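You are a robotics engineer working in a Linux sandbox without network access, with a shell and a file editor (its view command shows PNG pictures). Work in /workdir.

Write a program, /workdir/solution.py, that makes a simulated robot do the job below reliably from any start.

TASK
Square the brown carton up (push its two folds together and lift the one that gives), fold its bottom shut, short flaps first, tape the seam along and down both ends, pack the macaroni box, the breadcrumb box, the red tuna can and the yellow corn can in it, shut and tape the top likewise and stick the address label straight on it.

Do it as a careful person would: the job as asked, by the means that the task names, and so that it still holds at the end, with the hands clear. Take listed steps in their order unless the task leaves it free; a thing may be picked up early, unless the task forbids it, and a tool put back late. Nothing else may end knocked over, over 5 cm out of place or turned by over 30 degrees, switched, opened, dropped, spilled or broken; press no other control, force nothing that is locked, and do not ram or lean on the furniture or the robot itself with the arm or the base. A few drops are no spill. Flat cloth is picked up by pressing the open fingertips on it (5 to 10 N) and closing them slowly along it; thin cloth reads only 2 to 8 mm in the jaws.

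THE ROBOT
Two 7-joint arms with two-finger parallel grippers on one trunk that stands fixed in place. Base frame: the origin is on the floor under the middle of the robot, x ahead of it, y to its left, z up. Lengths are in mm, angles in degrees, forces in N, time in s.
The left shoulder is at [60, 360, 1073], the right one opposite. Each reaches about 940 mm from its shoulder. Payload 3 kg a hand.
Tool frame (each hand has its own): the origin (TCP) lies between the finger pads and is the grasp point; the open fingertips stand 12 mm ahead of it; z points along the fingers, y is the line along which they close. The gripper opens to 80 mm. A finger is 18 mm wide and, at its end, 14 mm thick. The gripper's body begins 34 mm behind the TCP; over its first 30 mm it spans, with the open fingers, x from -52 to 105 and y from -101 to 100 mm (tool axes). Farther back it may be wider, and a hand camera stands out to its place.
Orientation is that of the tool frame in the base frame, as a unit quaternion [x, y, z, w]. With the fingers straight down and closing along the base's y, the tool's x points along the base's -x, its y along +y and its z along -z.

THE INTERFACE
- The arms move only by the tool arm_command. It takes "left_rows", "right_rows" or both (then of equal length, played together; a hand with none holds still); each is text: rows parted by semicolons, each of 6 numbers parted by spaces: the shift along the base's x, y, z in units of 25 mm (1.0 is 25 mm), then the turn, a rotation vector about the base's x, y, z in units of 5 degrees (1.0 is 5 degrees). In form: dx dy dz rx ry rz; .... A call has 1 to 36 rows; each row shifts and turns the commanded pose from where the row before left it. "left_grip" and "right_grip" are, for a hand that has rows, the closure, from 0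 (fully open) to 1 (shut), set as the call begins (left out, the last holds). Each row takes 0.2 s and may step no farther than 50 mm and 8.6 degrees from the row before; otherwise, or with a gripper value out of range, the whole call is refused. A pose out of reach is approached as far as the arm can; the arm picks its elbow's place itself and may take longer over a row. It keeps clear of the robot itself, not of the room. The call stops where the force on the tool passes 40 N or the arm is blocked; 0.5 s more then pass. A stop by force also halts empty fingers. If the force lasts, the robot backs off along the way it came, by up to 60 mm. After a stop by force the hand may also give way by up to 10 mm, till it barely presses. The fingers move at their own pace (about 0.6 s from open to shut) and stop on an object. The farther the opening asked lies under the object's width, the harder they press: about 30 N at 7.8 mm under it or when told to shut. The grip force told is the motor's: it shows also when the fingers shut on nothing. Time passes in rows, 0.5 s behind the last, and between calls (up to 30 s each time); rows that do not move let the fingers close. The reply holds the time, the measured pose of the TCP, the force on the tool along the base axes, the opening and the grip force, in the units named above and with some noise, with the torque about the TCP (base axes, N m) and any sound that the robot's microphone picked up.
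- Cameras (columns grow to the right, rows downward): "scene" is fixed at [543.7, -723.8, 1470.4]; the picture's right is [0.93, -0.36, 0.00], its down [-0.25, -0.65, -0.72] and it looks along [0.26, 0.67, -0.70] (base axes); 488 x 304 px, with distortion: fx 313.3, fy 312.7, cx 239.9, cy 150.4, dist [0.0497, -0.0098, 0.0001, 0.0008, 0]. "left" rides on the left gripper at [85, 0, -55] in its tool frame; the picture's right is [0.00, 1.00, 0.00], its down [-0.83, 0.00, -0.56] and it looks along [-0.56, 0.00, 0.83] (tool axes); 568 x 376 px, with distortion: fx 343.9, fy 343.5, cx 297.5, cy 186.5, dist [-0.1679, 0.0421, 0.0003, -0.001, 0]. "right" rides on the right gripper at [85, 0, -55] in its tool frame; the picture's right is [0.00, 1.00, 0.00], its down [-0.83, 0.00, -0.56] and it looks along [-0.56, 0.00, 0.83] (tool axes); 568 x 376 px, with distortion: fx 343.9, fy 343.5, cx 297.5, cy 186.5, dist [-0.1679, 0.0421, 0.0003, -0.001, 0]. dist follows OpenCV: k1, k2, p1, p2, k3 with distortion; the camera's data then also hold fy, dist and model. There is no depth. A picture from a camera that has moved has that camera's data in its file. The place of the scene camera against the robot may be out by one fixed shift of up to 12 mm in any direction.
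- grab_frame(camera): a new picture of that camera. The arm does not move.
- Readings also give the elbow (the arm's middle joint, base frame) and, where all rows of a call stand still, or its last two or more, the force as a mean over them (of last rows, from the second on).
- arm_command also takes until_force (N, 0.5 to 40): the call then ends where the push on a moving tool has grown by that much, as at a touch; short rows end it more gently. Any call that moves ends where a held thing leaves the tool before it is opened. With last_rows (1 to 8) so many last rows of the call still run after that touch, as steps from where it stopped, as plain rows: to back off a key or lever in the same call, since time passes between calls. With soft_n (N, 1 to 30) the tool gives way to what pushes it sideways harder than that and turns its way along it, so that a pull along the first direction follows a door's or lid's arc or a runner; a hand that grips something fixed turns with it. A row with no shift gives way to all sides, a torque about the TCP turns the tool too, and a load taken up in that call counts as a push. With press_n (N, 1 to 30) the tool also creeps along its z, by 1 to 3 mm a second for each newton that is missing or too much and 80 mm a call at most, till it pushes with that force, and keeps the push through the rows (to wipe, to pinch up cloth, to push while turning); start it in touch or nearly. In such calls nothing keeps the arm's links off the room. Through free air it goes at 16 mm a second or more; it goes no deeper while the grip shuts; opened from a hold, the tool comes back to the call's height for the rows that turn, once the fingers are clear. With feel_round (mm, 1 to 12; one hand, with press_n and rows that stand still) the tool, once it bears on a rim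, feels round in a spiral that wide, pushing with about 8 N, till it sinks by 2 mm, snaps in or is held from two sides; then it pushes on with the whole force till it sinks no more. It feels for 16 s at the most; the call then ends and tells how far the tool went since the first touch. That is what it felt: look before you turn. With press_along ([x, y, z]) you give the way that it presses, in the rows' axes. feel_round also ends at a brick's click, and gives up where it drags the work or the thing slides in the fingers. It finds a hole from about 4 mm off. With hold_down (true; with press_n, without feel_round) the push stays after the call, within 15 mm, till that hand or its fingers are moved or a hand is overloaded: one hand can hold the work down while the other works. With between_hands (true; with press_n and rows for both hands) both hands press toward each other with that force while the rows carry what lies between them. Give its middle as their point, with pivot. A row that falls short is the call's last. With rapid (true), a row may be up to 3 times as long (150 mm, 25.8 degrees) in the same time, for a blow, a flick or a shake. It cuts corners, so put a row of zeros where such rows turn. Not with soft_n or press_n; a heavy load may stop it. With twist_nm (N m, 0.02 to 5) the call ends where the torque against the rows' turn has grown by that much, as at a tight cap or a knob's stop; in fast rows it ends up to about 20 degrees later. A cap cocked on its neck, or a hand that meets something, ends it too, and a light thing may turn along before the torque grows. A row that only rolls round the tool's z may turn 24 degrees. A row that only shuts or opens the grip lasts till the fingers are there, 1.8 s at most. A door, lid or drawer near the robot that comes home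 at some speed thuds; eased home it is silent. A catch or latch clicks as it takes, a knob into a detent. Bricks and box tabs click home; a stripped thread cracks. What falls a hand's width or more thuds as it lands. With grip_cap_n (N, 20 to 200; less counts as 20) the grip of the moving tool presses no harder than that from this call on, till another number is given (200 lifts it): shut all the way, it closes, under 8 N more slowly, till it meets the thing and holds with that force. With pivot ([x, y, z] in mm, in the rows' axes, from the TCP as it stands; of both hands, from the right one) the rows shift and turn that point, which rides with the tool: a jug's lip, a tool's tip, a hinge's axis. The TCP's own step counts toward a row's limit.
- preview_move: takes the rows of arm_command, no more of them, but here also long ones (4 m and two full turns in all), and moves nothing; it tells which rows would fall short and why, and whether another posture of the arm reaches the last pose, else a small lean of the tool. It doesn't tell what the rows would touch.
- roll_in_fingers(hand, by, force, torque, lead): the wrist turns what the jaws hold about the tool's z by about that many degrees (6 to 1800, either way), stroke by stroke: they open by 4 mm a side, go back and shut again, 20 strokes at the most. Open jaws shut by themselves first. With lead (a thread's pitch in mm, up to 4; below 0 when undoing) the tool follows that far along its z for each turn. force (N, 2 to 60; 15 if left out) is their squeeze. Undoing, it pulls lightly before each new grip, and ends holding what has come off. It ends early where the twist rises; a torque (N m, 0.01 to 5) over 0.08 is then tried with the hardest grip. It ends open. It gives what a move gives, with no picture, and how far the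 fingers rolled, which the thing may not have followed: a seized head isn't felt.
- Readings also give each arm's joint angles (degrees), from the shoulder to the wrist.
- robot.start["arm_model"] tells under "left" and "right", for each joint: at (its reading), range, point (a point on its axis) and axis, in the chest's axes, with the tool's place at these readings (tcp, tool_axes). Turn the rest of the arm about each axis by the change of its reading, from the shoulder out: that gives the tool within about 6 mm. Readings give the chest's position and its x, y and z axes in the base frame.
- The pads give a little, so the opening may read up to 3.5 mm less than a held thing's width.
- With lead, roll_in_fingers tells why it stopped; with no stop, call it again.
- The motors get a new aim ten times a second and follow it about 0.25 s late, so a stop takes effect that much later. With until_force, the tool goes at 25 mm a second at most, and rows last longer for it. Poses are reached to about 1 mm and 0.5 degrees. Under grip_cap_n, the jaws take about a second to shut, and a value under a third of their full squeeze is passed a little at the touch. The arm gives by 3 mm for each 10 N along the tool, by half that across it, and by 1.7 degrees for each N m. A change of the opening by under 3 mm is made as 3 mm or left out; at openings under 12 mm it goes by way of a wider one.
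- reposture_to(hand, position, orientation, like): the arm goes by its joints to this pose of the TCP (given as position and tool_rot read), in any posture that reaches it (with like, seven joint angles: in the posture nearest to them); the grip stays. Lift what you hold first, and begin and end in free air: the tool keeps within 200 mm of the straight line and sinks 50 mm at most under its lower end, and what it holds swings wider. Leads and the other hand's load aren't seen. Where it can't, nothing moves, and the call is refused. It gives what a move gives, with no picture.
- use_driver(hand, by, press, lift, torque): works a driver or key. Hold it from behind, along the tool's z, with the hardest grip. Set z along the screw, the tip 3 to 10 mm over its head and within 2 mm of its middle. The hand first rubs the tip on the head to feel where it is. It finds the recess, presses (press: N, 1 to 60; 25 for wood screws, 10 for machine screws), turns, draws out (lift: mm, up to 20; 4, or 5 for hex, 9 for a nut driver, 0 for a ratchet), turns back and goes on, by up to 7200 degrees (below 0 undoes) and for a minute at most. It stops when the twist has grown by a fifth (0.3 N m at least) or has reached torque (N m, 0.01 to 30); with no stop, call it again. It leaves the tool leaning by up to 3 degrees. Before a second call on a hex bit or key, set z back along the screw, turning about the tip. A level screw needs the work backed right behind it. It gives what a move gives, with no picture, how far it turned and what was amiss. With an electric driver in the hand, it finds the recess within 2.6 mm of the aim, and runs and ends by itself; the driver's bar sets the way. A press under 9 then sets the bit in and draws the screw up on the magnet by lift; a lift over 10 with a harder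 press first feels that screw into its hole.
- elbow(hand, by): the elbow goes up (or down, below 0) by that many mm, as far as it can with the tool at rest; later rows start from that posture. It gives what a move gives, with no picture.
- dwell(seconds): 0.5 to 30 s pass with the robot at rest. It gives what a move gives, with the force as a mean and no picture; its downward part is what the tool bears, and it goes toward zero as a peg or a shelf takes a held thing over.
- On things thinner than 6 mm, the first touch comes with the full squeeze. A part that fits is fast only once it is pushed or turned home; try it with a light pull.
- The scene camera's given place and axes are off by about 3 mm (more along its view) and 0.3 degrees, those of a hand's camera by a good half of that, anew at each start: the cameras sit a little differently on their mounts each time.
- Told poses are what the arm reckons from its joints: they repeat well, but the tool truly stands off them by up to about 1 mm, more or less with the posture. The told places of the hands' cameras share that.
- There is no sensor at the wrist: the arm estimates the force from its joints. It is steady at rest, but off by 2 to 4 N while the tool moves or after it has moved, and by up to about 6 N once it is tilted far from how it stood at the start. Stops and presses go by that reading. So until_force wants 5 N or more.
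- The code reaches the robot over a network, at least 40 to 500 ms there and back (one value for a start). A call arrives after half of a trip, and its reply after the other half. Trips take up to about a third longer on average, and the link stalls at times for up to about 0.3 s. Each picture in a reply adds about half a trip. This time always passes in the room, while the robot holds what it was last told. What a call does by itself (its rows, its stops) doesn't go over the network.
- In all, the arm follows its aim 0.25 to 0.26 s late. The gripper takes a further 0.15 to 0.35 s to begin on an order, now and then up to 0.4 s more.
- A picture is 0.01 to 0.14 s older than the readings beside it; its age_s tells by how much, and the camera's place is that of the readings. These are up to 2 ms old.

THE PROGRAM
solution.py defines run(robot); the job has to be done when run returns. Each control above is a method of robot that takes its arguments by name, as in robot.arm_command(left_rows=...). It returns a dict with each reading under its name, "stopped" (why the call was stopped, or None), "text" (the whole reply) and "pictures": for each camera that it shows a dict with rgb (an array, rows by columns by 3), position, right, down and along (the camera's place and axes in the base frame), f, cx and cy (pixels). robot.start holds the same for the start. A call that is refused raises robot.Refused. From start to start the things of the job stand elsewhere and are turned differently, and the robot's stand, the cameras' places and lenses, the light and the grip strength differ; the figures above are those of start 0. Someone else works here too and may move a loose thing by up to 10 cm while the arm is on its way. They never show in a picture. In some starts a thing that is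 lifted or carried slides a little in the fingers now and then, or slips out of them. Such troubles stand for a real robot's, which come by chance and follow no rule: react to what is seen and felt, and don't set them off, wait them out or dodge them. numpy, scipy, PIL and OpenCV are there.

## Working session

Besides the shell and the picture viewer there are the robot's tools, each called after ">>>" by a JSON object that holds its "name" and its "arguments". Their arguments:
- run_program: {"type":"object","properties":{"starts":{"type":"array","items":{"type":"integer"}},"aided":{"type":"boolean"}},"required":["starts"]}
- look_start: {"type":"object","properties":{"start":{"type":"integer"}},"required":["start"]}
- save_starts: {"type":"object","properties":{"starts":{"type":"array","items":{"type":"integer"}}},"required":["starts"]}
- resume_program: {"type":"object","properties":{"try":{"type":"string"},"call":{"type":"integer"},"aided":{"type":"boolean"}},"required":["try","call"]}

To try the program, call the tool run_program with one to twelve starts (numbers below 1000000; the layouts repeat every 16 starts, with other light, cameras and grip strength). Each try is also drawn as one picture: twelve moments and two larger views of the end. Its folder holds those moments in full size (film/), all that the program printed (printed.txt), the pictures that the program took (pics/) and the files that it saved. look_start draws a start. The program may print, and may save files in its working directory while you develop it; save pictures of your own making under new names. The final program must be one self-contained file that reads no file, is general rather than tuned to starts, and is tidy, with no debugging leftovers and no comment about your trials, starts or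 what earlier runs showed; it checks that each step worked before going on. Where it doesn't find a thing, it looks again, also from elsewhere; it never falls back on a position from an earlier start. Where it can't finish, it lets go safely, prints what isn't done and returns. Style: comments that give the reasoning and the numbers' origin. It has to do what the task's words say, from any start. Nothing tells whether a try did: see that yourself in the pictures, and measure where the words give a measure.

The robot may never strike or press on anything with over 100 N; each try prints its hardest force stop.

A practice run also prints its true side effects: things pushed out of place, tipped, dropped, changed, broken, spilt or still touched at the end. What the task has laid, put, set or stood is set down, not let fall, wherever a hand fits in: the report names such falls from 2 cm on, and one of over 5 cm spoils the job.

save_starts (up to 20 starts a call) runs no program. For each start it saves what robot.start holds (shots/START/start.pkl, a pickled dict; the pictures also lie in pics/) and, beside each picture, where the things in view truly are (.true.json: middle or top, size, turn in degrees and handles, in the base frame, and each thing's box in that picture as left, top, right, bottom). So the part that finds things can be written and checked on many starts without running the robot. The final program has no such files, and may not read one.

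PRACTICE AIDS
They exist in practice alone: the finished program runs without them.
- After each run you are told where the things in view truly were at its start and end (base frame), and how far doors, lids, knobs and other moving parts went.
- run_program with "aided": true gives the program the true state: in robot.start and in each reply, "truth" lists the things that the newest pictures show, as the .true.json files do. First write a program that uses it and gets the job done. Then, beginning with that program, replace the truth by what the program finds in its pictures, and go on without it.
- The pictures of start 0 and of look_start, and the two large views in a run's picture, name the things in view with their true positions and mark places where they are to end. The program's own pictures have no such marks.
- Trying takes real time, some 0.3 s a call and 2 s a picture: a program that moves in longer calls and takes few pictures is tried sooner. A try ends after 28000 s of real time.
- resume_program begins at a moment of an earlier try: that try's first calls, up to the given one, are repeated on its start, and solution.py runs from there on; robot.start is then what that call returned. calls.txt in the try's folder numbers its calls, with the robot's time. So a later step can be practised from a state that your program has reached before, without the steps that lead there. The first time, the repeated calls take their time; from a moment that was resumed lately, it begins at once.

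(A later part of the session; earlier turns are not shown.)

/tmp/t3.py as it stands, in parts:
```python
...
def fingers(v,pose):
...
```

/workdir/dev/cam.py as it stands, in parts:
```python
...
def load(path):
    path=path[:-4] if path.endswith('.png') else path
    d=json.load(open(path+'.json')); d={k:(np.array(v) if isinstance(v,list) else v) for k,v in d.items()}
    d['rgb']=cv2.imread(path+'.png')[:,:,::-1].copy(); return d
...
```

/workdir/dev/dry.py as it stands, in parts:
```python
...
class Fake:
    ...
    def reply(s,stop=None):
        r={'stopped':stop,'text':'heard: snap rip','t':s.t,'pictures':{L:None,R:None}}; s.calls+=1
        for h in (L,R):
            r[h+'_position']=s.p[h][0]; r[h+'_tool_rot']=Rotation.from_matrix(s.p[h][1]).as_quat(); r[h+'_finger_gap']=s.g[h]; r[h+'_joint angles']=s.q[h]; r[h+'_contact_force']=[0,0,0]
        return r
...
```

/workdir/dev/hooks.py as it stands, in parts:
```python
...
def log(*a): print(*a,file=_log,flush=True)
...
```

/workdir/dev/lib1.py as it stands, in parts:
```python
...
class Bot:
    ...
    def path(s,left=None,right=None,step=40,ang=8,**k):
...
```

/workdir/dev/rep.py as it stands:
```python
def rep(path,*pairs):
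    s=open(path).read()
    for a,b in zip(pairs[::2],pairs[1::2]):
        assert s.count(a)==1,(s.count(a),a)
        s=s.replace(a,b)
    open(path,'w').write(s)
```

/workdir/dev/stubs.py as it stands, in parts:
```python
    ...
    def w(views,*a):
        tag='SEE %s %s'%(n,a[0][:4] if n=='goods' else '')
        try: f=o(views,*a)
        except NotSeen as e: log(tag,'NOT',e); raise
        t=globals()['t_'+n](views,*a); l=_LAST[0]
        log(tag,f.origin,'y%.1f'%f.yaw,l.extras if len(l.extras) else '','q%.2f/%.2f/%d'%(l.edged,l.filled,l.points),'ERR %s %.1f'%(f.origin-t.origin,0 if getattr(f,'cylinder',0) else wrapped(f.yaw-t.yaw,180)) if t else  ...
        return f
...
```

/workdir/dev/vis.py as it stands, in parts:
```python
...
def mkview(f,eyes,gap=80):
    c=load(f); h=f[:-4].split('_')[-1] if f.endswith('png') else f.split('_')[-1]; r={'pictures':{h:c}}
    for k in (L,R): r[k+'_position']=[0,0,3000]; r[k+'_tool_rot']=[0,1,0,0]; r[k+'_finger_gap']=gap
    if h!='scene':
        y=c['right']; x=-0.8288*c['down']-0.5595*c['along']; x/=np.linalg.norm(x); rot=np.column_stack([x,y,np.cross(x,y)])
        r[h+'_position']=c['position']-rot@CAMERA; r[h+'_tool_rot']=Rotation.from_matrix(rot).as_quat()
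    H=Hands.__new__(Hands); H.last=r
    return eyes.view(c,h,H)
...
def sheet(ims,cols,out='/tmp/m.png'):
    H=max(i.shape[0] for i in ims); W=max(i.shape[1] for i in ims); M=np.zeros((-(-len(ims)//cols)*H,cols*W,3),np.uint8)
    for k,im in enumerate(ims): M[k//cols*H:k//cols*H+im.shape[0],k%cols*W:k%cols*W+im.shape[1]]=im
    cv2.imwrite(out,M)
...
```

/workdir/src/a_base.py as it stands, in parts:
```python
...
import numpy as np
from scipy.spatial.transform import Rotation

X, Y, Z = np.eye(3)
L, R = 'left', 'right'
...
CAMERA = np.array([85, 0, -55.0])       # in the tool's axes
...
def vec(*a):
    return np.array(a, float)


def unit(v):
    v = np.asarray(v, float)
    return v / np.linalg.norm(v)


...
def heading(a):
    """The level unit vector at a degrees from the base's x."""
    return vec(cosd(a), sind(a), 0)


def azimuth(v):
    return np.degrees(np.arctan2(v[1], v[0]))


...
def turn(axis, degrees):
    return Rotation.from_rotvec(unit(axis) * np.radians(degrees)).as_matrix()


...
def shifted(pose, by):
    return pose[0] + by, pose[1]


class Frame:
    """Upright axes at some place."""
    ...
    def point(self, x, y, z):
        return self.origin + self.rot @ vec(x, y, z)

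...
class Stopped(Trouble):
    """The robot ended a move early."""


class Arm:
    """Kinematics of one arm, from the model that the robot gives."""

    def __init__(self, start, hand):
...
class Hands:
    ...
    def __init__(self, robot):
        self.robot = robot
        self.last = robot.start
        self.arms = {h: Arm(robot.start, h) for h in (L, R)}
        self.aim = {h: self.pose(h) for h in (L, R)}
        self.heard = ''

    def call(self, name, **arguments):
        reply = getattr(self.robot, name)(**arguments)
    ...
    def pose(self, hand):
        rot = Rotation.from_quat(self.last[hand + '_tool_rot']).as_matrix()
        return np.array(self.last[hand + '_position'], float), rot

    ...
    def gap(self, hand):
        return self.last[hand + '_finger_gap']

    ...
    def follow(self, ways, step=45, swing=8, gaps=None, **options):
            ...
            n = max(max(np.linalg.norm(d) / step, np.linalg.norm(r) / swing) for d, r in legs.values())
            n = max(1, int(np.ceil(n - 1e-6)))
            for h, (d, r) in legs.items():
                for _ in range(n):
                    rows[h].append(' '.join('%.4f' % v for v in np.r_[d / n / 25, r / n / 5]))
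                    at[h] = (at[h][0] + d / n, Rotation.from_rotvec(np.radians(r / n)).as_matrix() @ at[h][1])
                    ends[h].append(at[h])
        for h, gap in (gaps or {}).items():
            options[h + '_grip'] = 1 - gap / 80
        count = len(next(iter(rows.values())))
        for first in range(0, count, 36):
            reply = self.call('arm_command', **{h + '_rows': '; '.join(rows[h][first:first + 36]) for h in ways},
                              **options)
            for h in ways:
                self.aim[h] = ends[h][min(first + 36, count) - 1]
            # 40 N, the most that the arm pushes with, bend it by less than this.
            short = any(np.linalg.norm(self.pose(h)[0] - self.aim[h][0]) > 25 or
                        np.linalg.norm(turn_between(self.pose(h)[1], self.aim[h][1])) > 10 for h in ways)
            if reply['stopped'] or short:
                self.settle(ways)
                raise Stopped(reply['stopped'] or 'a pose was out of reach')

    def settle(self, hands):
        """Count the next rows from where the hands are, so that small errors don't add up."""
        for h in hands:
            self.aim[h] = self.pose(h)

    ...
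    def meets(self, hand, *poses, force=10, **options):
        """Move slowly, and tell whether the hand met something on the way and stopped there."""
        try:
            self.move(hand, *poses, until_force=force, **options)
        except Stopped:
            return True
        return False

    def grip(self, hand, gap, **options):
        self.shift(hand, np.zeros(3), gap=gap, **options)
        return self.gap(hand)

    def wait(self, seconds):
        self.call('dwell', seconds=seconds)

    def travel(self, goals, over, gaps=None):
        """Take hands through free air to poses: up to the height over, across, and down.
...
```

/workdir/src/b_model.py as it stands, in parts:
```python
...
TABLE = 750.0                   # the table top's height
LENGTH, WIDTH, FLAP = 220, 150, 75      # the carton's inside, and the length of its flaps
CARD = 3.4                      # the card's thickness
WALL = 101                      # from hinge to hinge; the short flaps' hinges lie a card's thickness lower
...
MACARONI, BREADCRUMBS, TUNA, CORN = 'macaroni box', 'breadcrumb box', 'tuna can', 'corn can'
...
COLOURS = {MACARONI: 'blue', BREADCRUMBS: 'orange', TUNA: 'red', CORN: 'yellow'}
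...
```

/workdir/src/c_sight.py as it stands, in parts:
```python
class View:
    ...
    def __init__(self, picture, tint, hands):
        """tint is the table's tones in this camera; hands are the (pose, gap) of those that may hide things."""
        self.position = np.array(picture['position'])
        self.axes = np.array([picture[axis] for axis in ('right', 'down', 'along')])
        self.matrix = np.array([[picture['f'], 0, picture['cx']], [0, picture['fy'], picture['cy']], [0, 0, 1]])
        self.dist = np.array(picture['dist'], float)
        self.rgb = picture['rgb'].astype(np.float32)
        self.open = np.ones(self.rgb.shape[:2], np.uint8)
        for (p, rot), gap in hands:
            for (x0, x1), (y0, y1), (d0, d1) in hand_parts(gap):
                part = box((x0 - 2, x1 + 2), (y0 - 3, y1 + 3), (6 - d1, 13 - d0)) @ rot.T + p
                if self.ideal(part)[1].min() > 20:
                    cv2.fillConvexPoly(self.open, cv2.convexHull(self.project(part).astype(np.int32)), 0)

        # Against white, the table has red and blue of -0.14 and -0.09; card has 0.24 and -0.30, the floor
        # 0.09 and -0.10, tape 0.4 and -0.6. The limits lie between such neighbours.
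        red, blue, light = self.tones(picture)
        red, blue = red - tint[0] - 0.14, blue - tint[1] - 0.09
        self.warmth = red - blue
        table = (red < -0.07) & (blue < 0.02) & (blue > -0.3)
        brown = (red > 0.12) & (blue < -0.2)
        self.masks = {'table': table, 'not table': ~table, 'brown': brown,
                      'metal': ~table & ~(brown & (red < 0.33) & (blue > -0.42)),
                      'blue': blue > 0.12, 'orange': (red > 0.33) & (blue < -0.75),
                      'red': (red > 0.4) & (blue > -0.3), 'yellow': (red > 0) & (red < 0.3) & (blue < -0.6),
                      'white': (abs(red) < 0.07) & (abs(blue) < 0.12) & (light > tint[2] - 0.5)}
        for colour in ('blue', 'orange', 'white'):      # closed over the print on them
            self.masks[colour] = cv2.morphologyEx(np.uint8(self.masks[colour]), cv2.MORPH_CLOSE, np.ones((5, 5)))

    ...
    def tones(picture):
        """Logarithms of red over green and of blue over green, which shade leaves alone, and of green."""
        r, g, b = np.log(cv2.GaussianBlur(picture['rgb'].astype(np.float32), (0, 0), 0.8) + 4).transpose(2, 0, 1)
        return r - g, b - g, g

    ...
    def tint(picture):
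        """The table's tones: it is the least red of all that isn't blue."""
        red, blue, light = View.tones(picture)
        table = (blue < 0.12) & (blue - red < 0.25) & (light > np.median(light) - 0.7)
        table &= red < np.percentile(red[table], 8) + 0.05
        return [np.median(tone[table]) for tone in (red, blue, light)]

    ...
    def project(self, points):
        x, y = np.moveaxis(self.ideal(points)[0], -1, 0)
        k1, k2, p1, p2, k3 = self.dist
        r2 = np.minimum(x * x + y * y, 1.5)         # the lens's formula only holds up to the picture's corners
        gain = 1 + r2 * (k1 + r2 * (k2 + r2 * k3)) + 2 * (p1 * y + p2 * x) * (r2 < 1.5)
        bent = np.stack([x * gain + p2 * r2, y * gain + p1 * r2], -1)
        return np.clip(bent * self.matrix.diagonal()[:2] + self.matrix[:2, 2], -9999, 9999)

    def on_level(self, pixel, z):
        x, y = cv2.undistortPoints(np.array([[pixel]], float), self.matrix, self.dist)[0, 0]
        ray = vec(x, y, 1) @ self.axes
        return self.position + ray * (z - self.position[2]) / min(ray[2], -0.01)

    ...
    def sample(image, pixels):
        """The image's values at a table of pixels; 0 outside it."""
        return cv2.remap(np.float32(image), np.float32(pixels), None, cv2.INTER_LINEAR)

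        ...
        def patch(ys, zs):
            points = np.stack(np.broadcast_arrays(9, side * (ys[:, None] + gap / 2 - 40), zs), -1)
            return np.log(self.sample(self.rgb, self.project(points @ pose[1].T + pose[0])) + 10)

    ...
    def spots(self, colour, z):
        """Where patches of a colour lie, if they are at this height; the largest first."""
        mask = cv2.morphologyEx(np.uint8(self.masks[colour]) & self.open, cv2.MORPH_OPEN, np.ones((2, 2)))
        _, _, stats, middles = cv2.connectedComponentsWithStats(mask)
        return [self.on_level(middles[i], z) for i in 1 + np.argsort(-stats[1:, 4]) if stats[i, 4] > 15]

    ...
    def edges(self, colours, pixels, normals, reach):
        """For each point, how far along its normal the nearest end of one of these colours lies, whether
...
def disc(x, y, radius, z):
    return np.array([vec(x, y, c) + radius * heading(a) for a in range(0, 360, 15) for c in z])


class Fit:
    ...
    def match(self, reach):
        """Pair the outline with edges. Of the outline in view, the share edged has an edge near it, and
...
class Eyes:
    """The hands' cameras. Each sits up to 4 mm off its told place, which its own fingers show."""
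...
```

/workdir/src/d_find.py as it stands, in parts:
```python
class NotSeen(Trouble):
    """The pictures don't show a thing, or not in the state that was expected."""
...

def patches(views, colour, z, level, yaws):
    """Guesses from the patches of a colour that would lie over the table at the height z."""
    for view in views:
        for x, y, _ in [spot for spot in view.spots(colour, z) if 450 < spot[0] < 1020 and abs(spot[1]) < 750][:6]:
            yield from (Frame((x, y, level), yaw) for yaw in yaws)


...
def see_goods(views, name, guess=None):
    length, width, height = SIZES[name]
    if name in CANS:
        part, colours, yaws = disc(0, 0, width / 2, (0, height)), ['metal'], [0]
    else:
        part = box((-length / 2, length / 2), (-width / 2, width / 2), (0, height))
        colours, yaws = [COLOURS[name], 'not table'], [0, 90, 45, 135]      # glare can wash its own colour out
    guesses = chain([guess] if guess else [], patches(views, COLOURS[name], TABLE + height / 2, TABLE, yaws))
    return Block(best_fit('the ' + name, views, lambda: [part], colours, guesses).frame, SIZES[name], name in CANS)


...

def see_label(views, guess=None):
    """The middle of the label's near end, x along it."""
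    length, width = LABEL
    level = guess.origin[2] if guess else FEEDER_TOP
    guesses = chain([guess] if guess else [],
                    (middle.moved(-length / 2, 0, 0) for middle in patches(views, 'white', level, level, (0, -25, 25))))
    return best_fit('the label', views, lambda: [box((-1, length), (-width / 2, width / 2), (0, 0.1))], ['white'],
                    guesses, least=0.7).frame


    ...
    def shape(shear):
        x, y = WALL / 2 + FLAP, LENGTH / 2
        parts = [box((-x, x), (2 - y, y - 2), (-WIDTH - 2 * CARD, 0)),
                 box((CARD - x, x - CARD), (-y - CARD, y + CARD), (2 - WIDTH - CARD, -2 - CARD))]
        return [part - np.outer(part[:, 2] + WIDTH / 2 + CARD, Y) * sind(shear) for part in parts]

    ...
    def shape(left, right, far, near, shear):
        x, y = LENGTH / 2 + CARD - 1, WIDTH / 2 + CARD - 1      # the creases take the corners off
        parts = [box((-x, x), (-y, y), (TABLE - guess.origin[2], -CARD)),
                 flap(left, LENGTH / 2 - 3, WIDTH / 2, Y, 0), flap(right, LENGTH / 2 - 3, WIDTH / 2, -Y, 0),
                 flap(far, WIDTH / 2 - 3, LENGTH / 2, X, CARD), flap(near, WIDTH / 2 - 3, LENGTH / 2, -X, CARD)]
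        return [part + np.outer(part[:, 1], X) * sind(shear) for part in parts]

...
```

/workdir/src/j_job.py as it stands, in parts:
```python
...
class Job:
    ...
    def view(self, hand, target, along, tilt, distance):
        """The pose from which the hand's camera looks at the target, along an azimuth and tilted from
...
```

View /tmp/m.png

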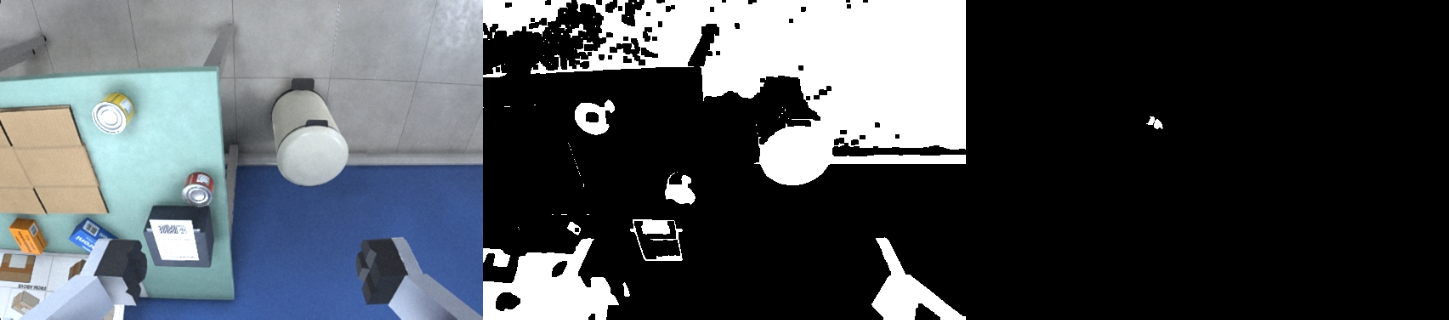

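```bash
cd /workdir && grep -E "STEP|red tuna can" runs/039_start7/log.txt | sed -E 's/.*(red tuna can[^;]*).*/\1/' | uniq -c | tail -22; for s in 2 15 0 8; do echo == $s; grep -oE "(red tuna can|yellow corn can|address label|red tape gun|macaroni box|breadcrumb box) \[[^]]*\]" runs/039_start$s/log.txt | awk '{k=$1; if (last[k]!=$0) printf "%s; ", $0; last[k]=$0}' | sed 's/ box//g; s/ can//g; s/, /,/g'; echo; done
```

```text
      1 STEP 1 square the carton up
      2 red tuna can [675, 55, 769] y160 t0
      1 STEP 2 stand it bottom up
      1 STEP 3 fold the short bottom flaps
      2 red tuna can [675, 55, 769] y160 t0
      1 STEP 4 turn its seam toward the robot
      6 red tuna can [675, 55, 769] y160 t0
      1 STEP 5 shut the bottom
      2 red tuna can [675, 55, 769] y160 t0
      1 STEP 6 tape the bottom
      5 red tuna can [675, 55, 769] y160 t0
      1 STEP 7 stand it upright
      2 red tuna can [675, 55, 769] y160 t0
      1 STEP 8 open its top wide
      2 red tuna can [675, 55, 769] y160 t0
      1 STEP 9 pack the macaroni box
      6 red tuna can [675, 55, 769] y160 t0
      1 STEP 10 pack the breadcrumb box
      6 red tuna can [675, 55, 769] y160 t0
      1 STEP 11 pack the tuna can
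      3 red tuna can [675, 55, 769] y160 t0
      7 red tuna can [650, -27, 769] y161 t0
== 2
address label [879,51,825]; breadcrumb [924,-219,767]; macaroni [721,25,770]; red tape gun [776,-485,779]; red tuna [631,216,769]; yellow corn [762,115,771]; red tape gun [776,-485,779]; red tuna [631,216,769]; red tape gun [776,-485,779]; red tuna [631,216,769]; red tape gun [776,-485,779]; red tuna [631,216,769]; red tape gun [776,-485,779]; red tuna [631,216,769]; red tape gun [776,-485,779]; red tuna [631,216,769]; breadcrumb [883,-200,840]; breadcrumb [826,-253,767]; red tape gun [776,-485,779]; red tuna [631,216,769]; red tape gun [776,-485,779]; red tuna [631,216,769]; macaroni [721,26,858]; macaroni [828,-255,804]; red tape gun [776,-485,779]; red tuna [631,216,769]; red tape gun [776,-485,779]; red tuna [631,216,769]; red tape gun [776,-485,779]; red tuna [631,216,769]; red tape gun [776,-485,779]; red tuna [631,216,769]; red tape gun [777,-484,779]; red tuna [631,216,769]; breadcrumb [827,-253,767]; macaroni [827,-299,879]; red tape gun [777,-484,779]; red tuna [631,216,769]; macaroni [683,-96,970]; macaroni [749,-98,777]; red tape gun [777,-484,779]; red tuna [631,216,769]; breadcrumb [828,-296,842]; red tape gun [777,-484,779]; red tuna [631,216,769]; breadcrumb [693,-104,973]; breadcrumb [676,-103,771]; macaroni [755,-98,777]; red tape gun [777,-484,779]; red tuna [631,216,769]; red tape gun [777,-484,779]; red tuna [631,293,848]; red tuna [693,-135,972]; red tuna [675,-133,807]; yellow corn [758,169,858]; yellow corn [696,-69,971]; breadcrumb [676,-102,771]; yellow corn [678,-69,809]; breadcrumb [695,-102,770]; macaroni [773,-96,777]; red tuna [695,-132,806]; yellow corn [696,-68,808]; breadcrumb [696,-104,770]; macaroni [775,-96,777]; red tuna [697,-135,806]; yellow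 corn [697,-71,808]; breadcrumb [701,-103,770]; macaroni [779,-94,777]; red tuna [702,-134,806]; yellow corn [701,-69,808]; address label [700,-70,855]; breadcrumb [698,-102,770]; macaroni [777,-92,777]; red tuna [700,-132,806]; yellow corn [699,-68,808]; 
== 15
address label [878,40,825]; breadcrumb [905,-251,767]; macaroni [895,-99,770]; red tuna [766,-46,769]; yellow corn [737,47,771]; red tuna [815,-113,769]; red tuna [796,-103,769]; red tuna [750,-104,843]; red tuna [644,64,769]; red tape gun [793,-605,779]; red tuna [644,64,769]; red tape gun [793,-605,779]; red tuna [644,64,769]; red tape gun [793,-605,779]; red tuna [644,64,769]; red tape gun [793,-605,779]; red tuna [644,64,769]; breadcrumb [850,-282,767]; breadcrumb [851,-282,855]; breadcrumb [827,-321,767]; red tape gun [793,-605,779]; red tuna [644,64,769]; macaroni [851,-144,770]; macaroni [845,-161,856]; macaroni [827,-323,804]; red tape gun [794,-606,779]; red tuna [644,64,769]; breadcrumb [828,-321,767]; macaroni [827,-366,879]; red tape gun [794,-606,779]; red tuna [644,64,769]; macaroni [684,-163,970]; macaroni [749,-164,777]; red tape gun [794,-606,779]; red tuna [644,64,769]; breadcrumb [828,-364,842]; red tape gun [794,-606,779]; red tuna [644,64,769]; breadcrumb [689,-170,972]; breadcrumb [674,-169,771]; macaroni [752,-164,777]; red tuna [643,141,848]; red tuna [691,-201,973]; red tuna [674,-201,807]; yellow corn [729,98,858]; yellow corn [692,-139,971]; breadcrumb [673,-169,771]; red tuna [673,-200,807]; yellow corn [675,-137,809]; breadcrumb [656,-169,770]; macaroni [734,-164,777]; red tuna [656,-201,806]; yellow corn [657,-137,808]; breadcrumb [656,-172,770]; macaroni [735,-165,777]; red tuna [657,-203,806]; yellow corn [657,-140,808]; breadcrumb [663,-170,770]; macaroni [741,-162,777]; red tuna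 [664,-201,806]; yellow corn [663,-138,808]; address label [664,-139,855]; breadcrumb [663,-169,770]; macaroni [742,-162,777]; red tuna [665,-201,806]; yellow corn [664,-138,808]; 
== 0
address label [853,62,825]; breadcrumb [900,-293,767]; macaroni [911,-155,770]; red tape gun [772,-468,779]; red tuna [740,150,769]; yellow corn [752,65,771]; red tape gun [772,-468,779]; red tuna [740,150,769]; yellow corn [752,65,859]; red tape gun [772,-468,779]; red tuna [740,150,769]; yellow corn [584,152,771]; red tape gun [772,-468,779]; red tuna [740,150,769]; red tape gun [772,-468,779]; red tuna [740,150,769]; red tape gun [772,-468,779]; red tuna [740,150,769]; red tape gun [772,-468,779]; red tuna [740,150,769]; breadcrumb [853,-281,767]; red tape gun [772,-468,779]; red tuna [740,150,769]; red tape gun [772,-468,779]; red tuna [740,150,769]; breadcrumb [850,-281,855]; red tape gun [772,-468,779]; red tuna [740,150,769]; breadcrumb [826,-237,767]; red tape gun [772,-468,779]; red tuna [740,150,769]; red tape gun [772,-468,779]; red tuna [740,150,769]; macaroni [864,-151,843]; breadcrumb [826,-238,767]; macaroni [829,-238,804]; red tape gun [772,-468,779]; red tuna [740,150,769]; red tape gun [772,-468,779]; red tuna [740,150,769]; 
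== 8
address label [756,235,825]; breadcrumb [882,-182,767]; macaroni [913,-88,770]; red tape gun [809,-371,779]; red tuna [649,137,769]; yellow corn [915,127,771]; red tape gun [809,-371,779]; red tuna [649,137,769]; red tuna [648,137,857]; red tape gun [809,-371,779]; red tuna [629,240,769]; red tape gun [809,-371,779]; red tuna [629,240,769]; red tuna [629,239,857]; red tape gun [809,-371,779]; red tuna [629,241,769]; red tape gun [809,-371,779]; red tuna [629,241,769]; red tuna [628,240,857]; red tape gun [809,-371,779]; red tuna [629,240,769]; red tape gun [809,-371,779]; red tuna [629,240,769]; red tuna [628,240,856]; red tape gun [809,-371,779]; red tuna [628,241,769]; red tape gun [809,-371,779]; red tuna [628,241,769]; red tuna [628,240,857]; red tape gun [809,-371,779]; red tuna [630,239,769]; red tape gun [809,-371,779]; red tuna [630,239,769]; red tuna [629,238,857]; red tape gun [809,-371,779]; red tuna [630,240,769]; red tape gun [809,-371,779]; red tuna [630,240,769]; red tuna [630,240,857]; red tape gun [809,-371,779]; red tuna [628,240,769]; red tape gun [809,-371,779]; red tuna [628,240,769]; red tuna [586,158,769]; red tuna [586,157,857]; red tape gun [809,-371,779]; red tuna [630,240,769]; red tape gun [809,-371,779]; red tuna [630,240,769]; red tuna [630,239,857]; red tape gun [809,-371,779]; red tuna [629,240,769]; red tape gun [809,-371,779]; red tuna [629,240,769]; red tuna [629,240,858]; red tape gun [809,-371,779]; red tuna [629,240,769]; red tape gun [809,-371,779]; red tuna [629,240,769]; red tuna [630,240,857]; red tape gun [809,-371,779]; red tuna [629,240,769]; red tape gun [809,-371,779]; red tuna [629,240,769]; red tuna [628,240,857]; red tape gun [809,-371,779]; red tuna [628,241,769]; red tape gun [809,-371,779]; red tuna [628,241,769];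 red tuna [628,240,857]; red tape gun [809,-371,779]; red tuna [630,240,769]; red tape gun [809,-371,779]; red tuna [630,240,769]; red tuna [629,239,857]; red tape gun [809,-371,779]; red tuna [630,240,769]; red tape gun [809,-371,779]; red tuna [630,240,769]; 
```

```bash
cd /workdir && cat > dev/pf.py <<'E'
import re,glob
def pics(run):
    """[(file, step, previous move tag, truth line)] for the program's pictures"""
    fs=sorted(f for f in glob.glob('/workdir/runs/%s/pics/*.png'%run) if not f.split('/')[-1].startswith('000'))
    out=[]; step=-1; tag=''
    for l in open('/workdir/runs/%s/log.txt'%run):
        if l.startswith('STEP'): step=int(l.split()[1])
        m=re.match(r'#\d+ t\d+ [lr] (\S+):',l)
        if m: tag=m.group(1)
        if re.match(r'#\d+ pic',l): out.append([fs[len(out)],step,tag,''])
        if 'TRUTH' in l and out: out[-1][3]=l
        if l.startswith('SEE carton') and 'NOT' not in l:
            v=[float(x) for x in re.findall(r'-?\d+\.?\d*',l)[:4]]; out[-1].append(v)
    last=None
    for o in out:
        if len(o)>4: last=o[4]
        else: o.append(last)
    return out
E
cat > dev/i3.py <<'E'
exec(open('/workdir/dev/vis.py').read())
from pf import pics
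ims=[]
for run in ('039_start2','039_start15'):
    for f,step,tag,t,c in pics(run):
        if tag=='leave': ims.append(cv2.imread(f)[30:330,110:480])
sheet(ims,4)
E
python3 dev/i3.py
```

```text
(no output)
```

View /tmp/m.png

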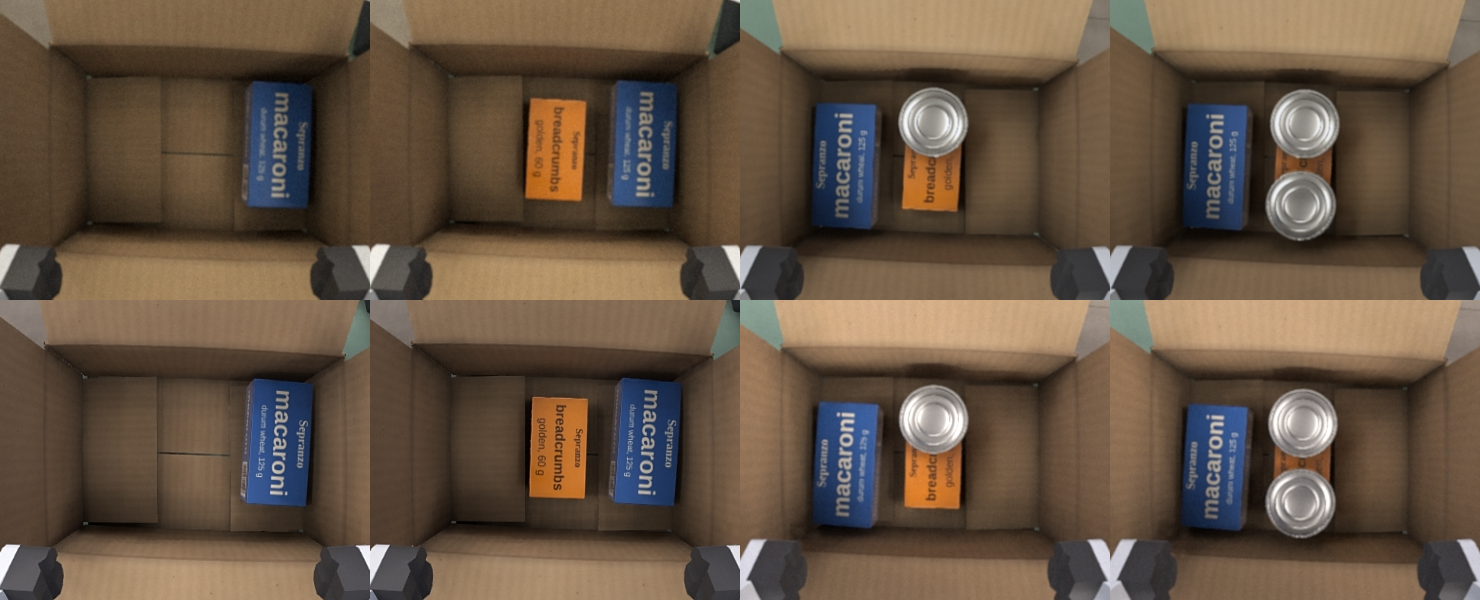

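```bash
cd /workdir && cat > dev/i4.py <<'E'
exec(open('/workdir/dev/vis.py').read())
from pf import pics
np.set_printoptions(precision=2)
def contrast(view,carton,x,z):
    pts=np.array([[carton.point(a,y,b) for y in (-48,-42,-36,-10,-5,5,10,36,42,48)] for a,b in zip(*np.broadcast_arrays(x,z))])
    px=view.project(pts); w=view.sample(view.warmth,px); o=view.sample(view.open,px)
    w[o<0.9]=np.nan
    return np.nanmedian(w[:,3:7],1)-np.nanmedian(w[:,[0,1,2,7,8,9]],1),px
ims=[]
import warnings; warnings.simplefilter('ignore')
for run in sys.argv[1:]:
    e=Eyes(); P=pics(run)
    for h in (L,R): mkview([p[0] for p in P if p[0].endswith(h+'.png')][0],e)
    for i,(f,step,tag,t,c) in enumerate(P):
        if step in (6,14) and (i+1==len(P) or P[i+1][1]!=step):
            for k,(g,*_) in enumerate(P[i-1:i+3]):
                v=mkview(g,e); C=Frame(c[:3],c[3]) if k<2 else Frame(P[i+2][4][:3],P[i+2][4][3]); im=np.ascontiguousarray(np.uint8(v.rgb[:,:,::-1])); out=[]
                for x,z in ([(113,[-10,-20,-30,-38])] if k==0 else [(-113,[-10,-20,-30,-38])] if k==1 else [])+[(np.arange(-100,101,25),0)]:
                    d,px=contrast(v,C,x,z); out.append(d)
                    for q in px.reshape(-1,2): cv2.circle(im,tuple(int(t) for t in q),1,(255,255,0),-1)
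                print(run,step,k,*out); ims.append(cv2.resize(im,None,fx=.66,fy=.66))
sheet(ims[:12],4)
E
python3 dev/i4.py 039_start2 039_start15 039_start7
```

```text
039_start2 6 0 [0.55 0.55 0.52 0.53] [ nan  nan  nan  nan  nan  nan  nan  nan 0.33]
039_start2 6 1 [0.74 0.74 0.74 0.74] [0.43 0.47 0.53 0.53 0.52 0.53 0.54 0.52 0.52]
039_start2 6 2 [ 0.54  0.32  0.09 -0.06 -0.1  -0.06  0.07  0.24  0.41]
039_start2 6 3 [0.7  0.71 0.74 0.72 0.73 0.72 0.74 0.77 0.74]
039_start2 14 0 [0.77 0.47 0.46 0.5 ] [nan nan nan nan nan nan nan nan 0.6]
039_start2 14 1 [0.56 0.56 0.57 0.59] [0.55 0.58 0.59 0.58 0.55 0.53 0.52 0.48 0.59]
039_start2 14 2 [ 0.45  0.2   0.01 -0.06 -0.02  0.12  0.29  0.45  0.59]
039_start2 14 3 [0.68 0.7  0.71 0.72 0.74 0.73 0.73 0.75 0.77]
039_start15 6 0 [0.49 0.5  0.47 0.46] [ nan  nan  nan  nan  nan  nan  nan  nan 0.31]
039_start15 6 1 [0.73 0.68 0.66 0.68] [0.41 0.48 0.52 0.52 0.51 0.51 0.48 0.48 0.47]
039_start15 6 2 [ 0.55  0.33  0.12 -0.   -0.02  0.02  0.15  0.32  0.45]
039_start15 6 3 [0.69 0.7  0.71 0.71 0.71 0.7  0.7  0.71 0.72]
039_start15 14 0 [0.73 0.46 0.44 0.44] [ nan  nan  nan  nan  nan  nan  nan  nan 0.45]
039_start15 14 1 [0.59 0.57 0.57 0.57] [0.39 0.52 0.54 0.52 0.51 0.49 0.47 0.45 0.49]
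039_start15 14 2 [0.52 0.31 0.11 0.02 0.02 0.11 0.25 0.4  0.54]
039_start15 14 3 [0.68 0.7  0.71 0.72 0.73 0.72 0.72 0.72 0.75]
039_start7 6 0 [0.49 0.48 0.47 0.48] [ nan  nan  nan  nan  nan  nan  nan  nan 0.34]
039_start7 6 1 [0.68 0.65 0.63 0.62] [0.41 0.46 0.51 0.53 0.53 0.53 0.52 0.51 0.52]
039_start7 6 2 [ 0.42  0.18 -0.03 -0.14 -0.15 -0.09  0.01  0.19  0.36]
039_start7 6 3 [0.71 0.72 0.72 0.73 0.73 0.72 0.72 0.74 0.74]
```

View /tmp/m.png

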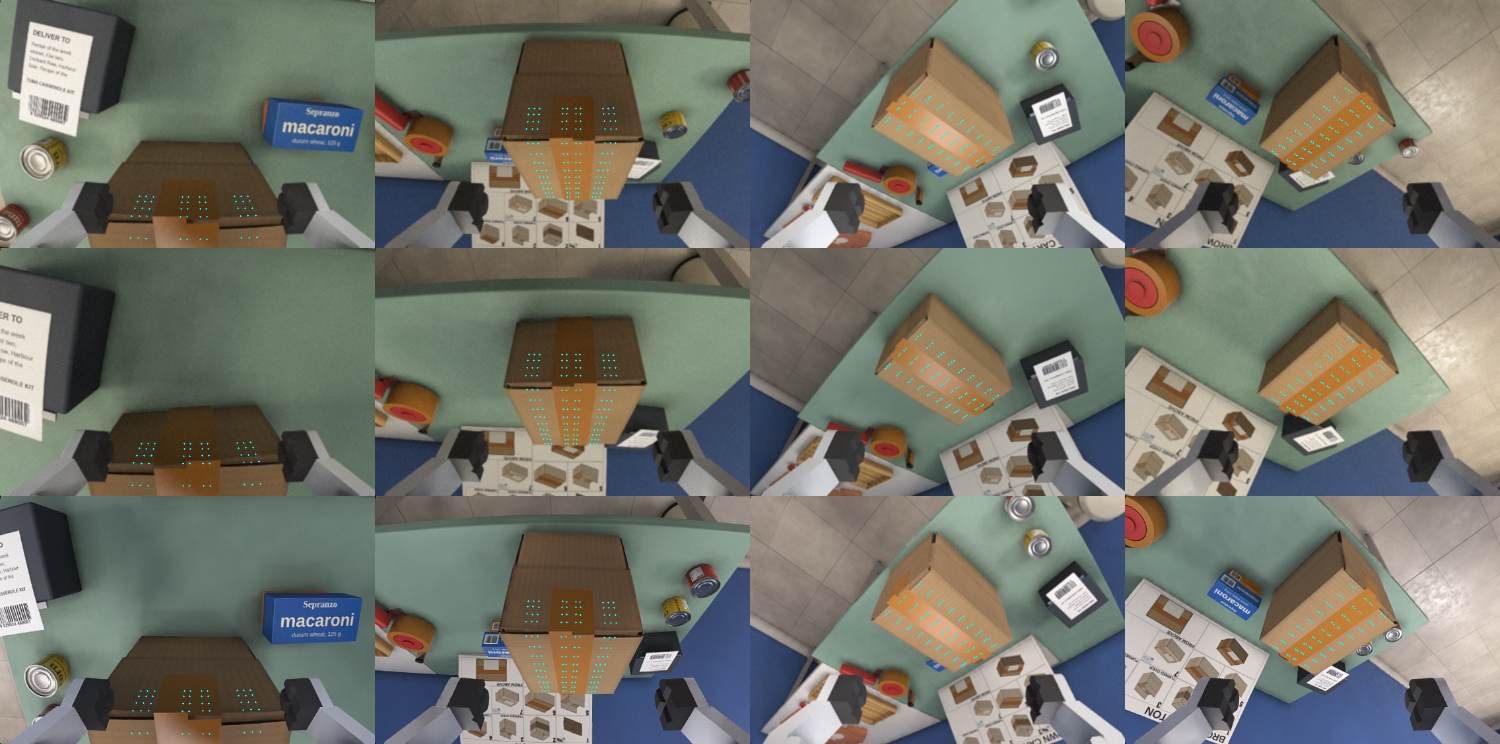

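```bash
cd /workdir && python3 - <<'E'
import sys; sys.path.insert(0,'dev')
from rep import rep
rep('src/a_base.py',
"from scipy.spatial.transform import Rotation\n","from scipy.spatial.transform import Rotation\nfrom scipy.stats import theilslopes\n",
'''    """The robot ended a move early."""
''','''    """The robot ended a move early."""


class Slipped(Trouble):
    """A thing has left the fingers."""
''',
"""        self.heard = ''

""","""        self.holds = {}             # by hand: the width of what it holds, and the pose in which it took it
        self.heard = ''

""",
"""            options[h + '_grip'] = 1 - gap / 80
""","""            options[h + '_grip'] = 1 - gap / 80
            self.holds.pop(h, None)
""",
"""            if reply['stopped'] or short:
                self.settle(ways)
                raise Stopped(reply['stopped'] or 'a pose was out of reach')
""","""            empty = [h for h, (width, _) in self.holds.items() if self.gap(h) < width - 8]
            if reply['stopped'] or short or empty:
                self.settle(ways)
                if empty:
                    del self.holds[empty[0]]
                    raise Slipped('it slipped out of the fingers')
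                raise Stopped(reply['stopped'] or 'a pose was out of reach')
""",
"""    def wait(self, seconds):""",'''    def take_hold(self, hand, pose, width):
        """Go the last bit to a grasp and shut the fingers. Tell whether they hold a thing this wide."""
        if self.meets(hand, pose) or not -5 < self.grip(hand, 0) - width < width / 5:
            return False
        self.holds[hand] = width, pose
        return True

    def put(self, hand, pose, over, gap):
        """Carry what the hand holds to this pose, lower it until it stands, and open the fingers."""
        self.travel({hand: shifted(pose, 25 * Z)}, over)
        self.meets(hand, pose, force=7)
        self.grip(hand, gap)

    def wait(self, seconds):''')
rep('src/c_sight.py',
"""        red, blue, light = self.tones(picture)
        red, blue = red""","""        red, blue, light = self.tones(picture)
        dazzling = (self.rgb.max(2) > 245) & (np.hypot(red, blue) < 0.12)       # clipped, so without any tint
        red, blue = red""",
"""                      'white': (abs(red) < 0.07) & (abs(blue) < 0.12) & (light > tint[2] - 0.5)}
""","""                      'grey': (abs(self.warmth) < 0.25) & (light > tint[2] - 1),
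                      'white': dazzling | (abs(red) < 0.07) & (abs(blue) < 0.12) & (light > tint[2] - 0.5)}
""",
"""    def on_level(self, pixel, z):
        x, y = cv2.undistortPoints(np.array([[pixel]], float), self.matrix, self.dist)[0, 0]
        ray = vec(x, y, 1) @ self.axes
""","""    def rays(self, pixels):
        ideal = cv2.undistortPoints(np.array([pixels], float), self.matrix, self.dist).reshape(-1, 2)
        return np.column_stack([ideal, np.ones(len(ideal))]) @ self.axes

    def on_level(self, pixel, z):
        ray = self.rays([pixel])[0]
""")
rep('src/d_find.py',
'''def patches(views, colour, z, level, yaws):
    """Guesses from the patches of a colour that would lie over the table at the height z."""
    for view in views:
        for x, y, _ in [spot for spot in view.spots(colour, z) if 450 < spot[0] < 1020 and abs(spot[1]) < 750][:6]:
            yield from (Frame((x, y, level), yaw) for yaw in yaws)
''','''def patches(views, colour, z, level, yaws, behind=0):
    """Guesses from the patches of a colour that would lie over the table at the height z. Where the
    colour is on a thing's side, its middle lies some way behind the patch."""
    for view in views:
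        for spot in [spot for spot in view.spots(colour, z) if 450 < spot[0] < 1020 and abs(spot[1]) < 800][:6]:
            x, y, _ = spot + behind * heading(azimuth(spot - view.position))
            yield from (Frame((x, y, level), yaw) for yaw in yaws)
''',
"""        part, colours, yaws = disc(0, 0, width / 2, (0, height)), ['metal'], [0]
""","""        part, colours, yaws, behind = disc(0, 0, width / 2, (0, height)), ['metal'], [0], 0.4 * width
""",
"""        colours, yaws = [COLOURS[name], 'not table'], [0, 90, 45, 135]      # glare can wash its own colour out
    guesses = chain([guess] if guess else [], patches(views, COLOURS[name], TABLE + height / 2, TABLE, yaws))
""","""        colours, yaws, behind = [COLOURS[name], 'not table'], [0, 90, 45, 135], 0     # glare can wash its colour out
    guesses = chain([guess] if guess else [], patches(views, COLOURS[name], TABLE + height / 2, TABLE, yaws, behind))
""",
'''def see_label(views''','''def see_gun_in_hand(view, pose):
    """How the gun sits in the jaws: its shift along the fingers and its turn about the closing line, in
    the tool's axes. The handle's two edges are 21 mm apart, so their spacing in each row of the picture
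    tells how far away they are; they lie 12.6 mm in front of the handle's middle."""
    rows, red = np.arange(10, 230, 8), view.masks['red']
    middle, rays, good = red.shape[1] // 2, [], True
    for side in (-1, 1):
        pixels = np.column_stack([middle + side * np.argmin(red[rows, middle::side], 1), rows]).astype(float)
        edge, found, _ = view.edges(['red'], pixels, np.tile(vec(side, 0), (len(rows), 1)), 4)
        ray = view.rays(pixels + np.outer(edge, (side, 0))) @ pose[1]
        rays.append(ray / np.hypot(ray[:, :1], ray[:, 2:]))
        good = good & found & red[rows, middle]
    if good.sum() < 10:
        raise NotSeen('did not see the tape gun in the hand')
    left, right = (ray[good] for ray in rays)
    points = (view.position - pose[0]) @ pose[1] + (left + right) / 2 * 21 / (right - left)[:, 1:2]
    slope, depth = theilslopes(points[:, 2], points[:, 0])[:2]
    if abs(slope) > 0.35 or abs(depth + 12.6) > 12:
        raise NotSeen('the tape gun sits askew in the hand')
    return (depth + 12.6) * Z, turn(Y, -np.degrees(np.arctan(slope)))


def see_label(views''')
open('src/d_find.py','a').write('''

def shows_tape(views, carton):
    """Whether tape lies all along the seam and down both ends. It is warmer in tone than the card on
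    either side of it by 0.3 or more, except where it glares, so the best view of each place counts."""
    end = LENGTH / 2 + CARD
    places = [(x, 0, Z) for x in range(-100, 101, 25)] + [(s * end, z, s * X) for s in (-1, 1) for z in (-12, -25, -35)]

    def contrast(view, x, z, normal):
        points = np.array([[carton.point(x, side * y, z) for y in (4, 8, 12, 36, 42, 48) for side in (-1, 1)]])
        pixels = view.project(points)
        if unit(view.position - points[0, 0]) @ carton.rot @ normal < 0.2 or view.sample(view.open, pixels).min() < 0.9:
            return 0
        warmth = view.sample(view.warmth, pixels)[0]
        return np.median(warmth[:6]) - np.median(warmth[6:])

    return all(max(contrast(view, *place) for view in views) > 0.15 for place in places)


def area_inside(view, carton, colour, height):
    """How many square mm of a colour show inside the open carton, this far over its floor."""
    xs, ys = np.arange(-LENGTH / 2, LENGTH / 2), np.arange(-WIDTH / 2, WIDTH / 2)
    plan = np.stack(np.broadcast_arrays(xs[:, None], ys, height - WALL), -1) @ carton.rot.T + carton.origin
    seen = view.sample(view.masks[colour] * view.open, view.project(plan)) > 0.5
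    return cv2.morphologyEx(np.uint8(seen), cv2.MORPH_OPEN, np.ones((7, 7))).sum()      # without specks and print
''')
E
cat > dev/i5.py <<'E'
exec(open('/workdir/dev/vis.py').read())
from pf import pics
for run in sys.argv[1:]:
    e=Eyes(); P=pics(run)
    for h in (L,R): mkview([p[0] for p in P if p[0].endswith(h+'.png')][0],e)
    for i,(f,step,tag,t,c) in enumerate(P):
        if tag=='leave':
            v=mkview(f,e); C=Frame(c[:3],c[3]); print(run,step,[int(area_inside(v,C,*a)) for a in (('blue',44),('orange',34),('grey',74))])
        if step in (6,14) and (i+1==len(P) or P[i+1][1]!=step) and len(P)>i+2:
            c=P[i+2][4]; C=Frame(c[:3],c[3]); vs=[mkview(g[0],e) for g in P[i-1:i+3]]; print(run,step,shows_tape(vs,C),shows_tape(vs[:2],C),shows_tape(vs[1:],C))
e=Eyes(); vs=[mkview(p[0],e) for p in pics('039_start4')[:2]]; print(see_label(vs).origin)
e=Eyes(); P=pics('039_start7'); [mkview(p[0],e) for p in P[:2]]
for k in (-6,-4,-2):
    try: print(see_goods([mkview(p[0],e) for p in P[k:][:2]],TUNA).origin)
    except NotSeen as x: print(x)
for f in '022_start11/pics/162 036_start12/pics/359 040_start0/pics/185'.split():
    e=Eyes(); mkview('shots/%s/pics/000_right.png'%f.split('start')[1].split('/')[0],e); c=load('runs/'+f+'_right.png'); v=mkview('runs/'+f+'_right.png',e,22)
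    y=c['right']; x=-0.8288*c['down']-0.5595*c['along']; x/=np.linalg.norm(x); rot=np.column_stack([x,y,np.cross(x,y)])
    s,r=see_gun_in_hand(v,(c['position']-rot@CAMERA,rot)); print(s+r@vec(46,0,0),s+r@vec(-188,-34,0))
E
python3 dev/i5.py 039_start2 039_start15 039_start7
```

```text
039_start2 6 True True False
039_start2 9 [5978, 0, 219]
039_start2 10 [5813, 2937, 165]
039_start2 11 [5968, 1299, 2554]
039_start2 12 [5886, 0, 4901]
039_start2 14 True True False
039_start15 6 True True False
039_start15 9 [6243, 0, 63]
039_start15 10 [6203, 3295, 0]
039_start15 11 [5993, 1460, 2518]
039_start15 12 [6084, 0, 4981]
039_start15 14 True True False
039_start7 6 True True False
039_start7 9 [6255, 0, 134]
039_start7 10 [6104, 3425, 140]
[790.2 -58.2 825. ]
did not see the tuna can
did not see the tuna can
did not see the tuna can
[46.   0.  -0.2] [-188.   -34.     0.8]
[46.  0. -0.] [-187.9  -34.     5.4]
[45.7  0.  -4.6] [-186.9  -34.    20.5]
```

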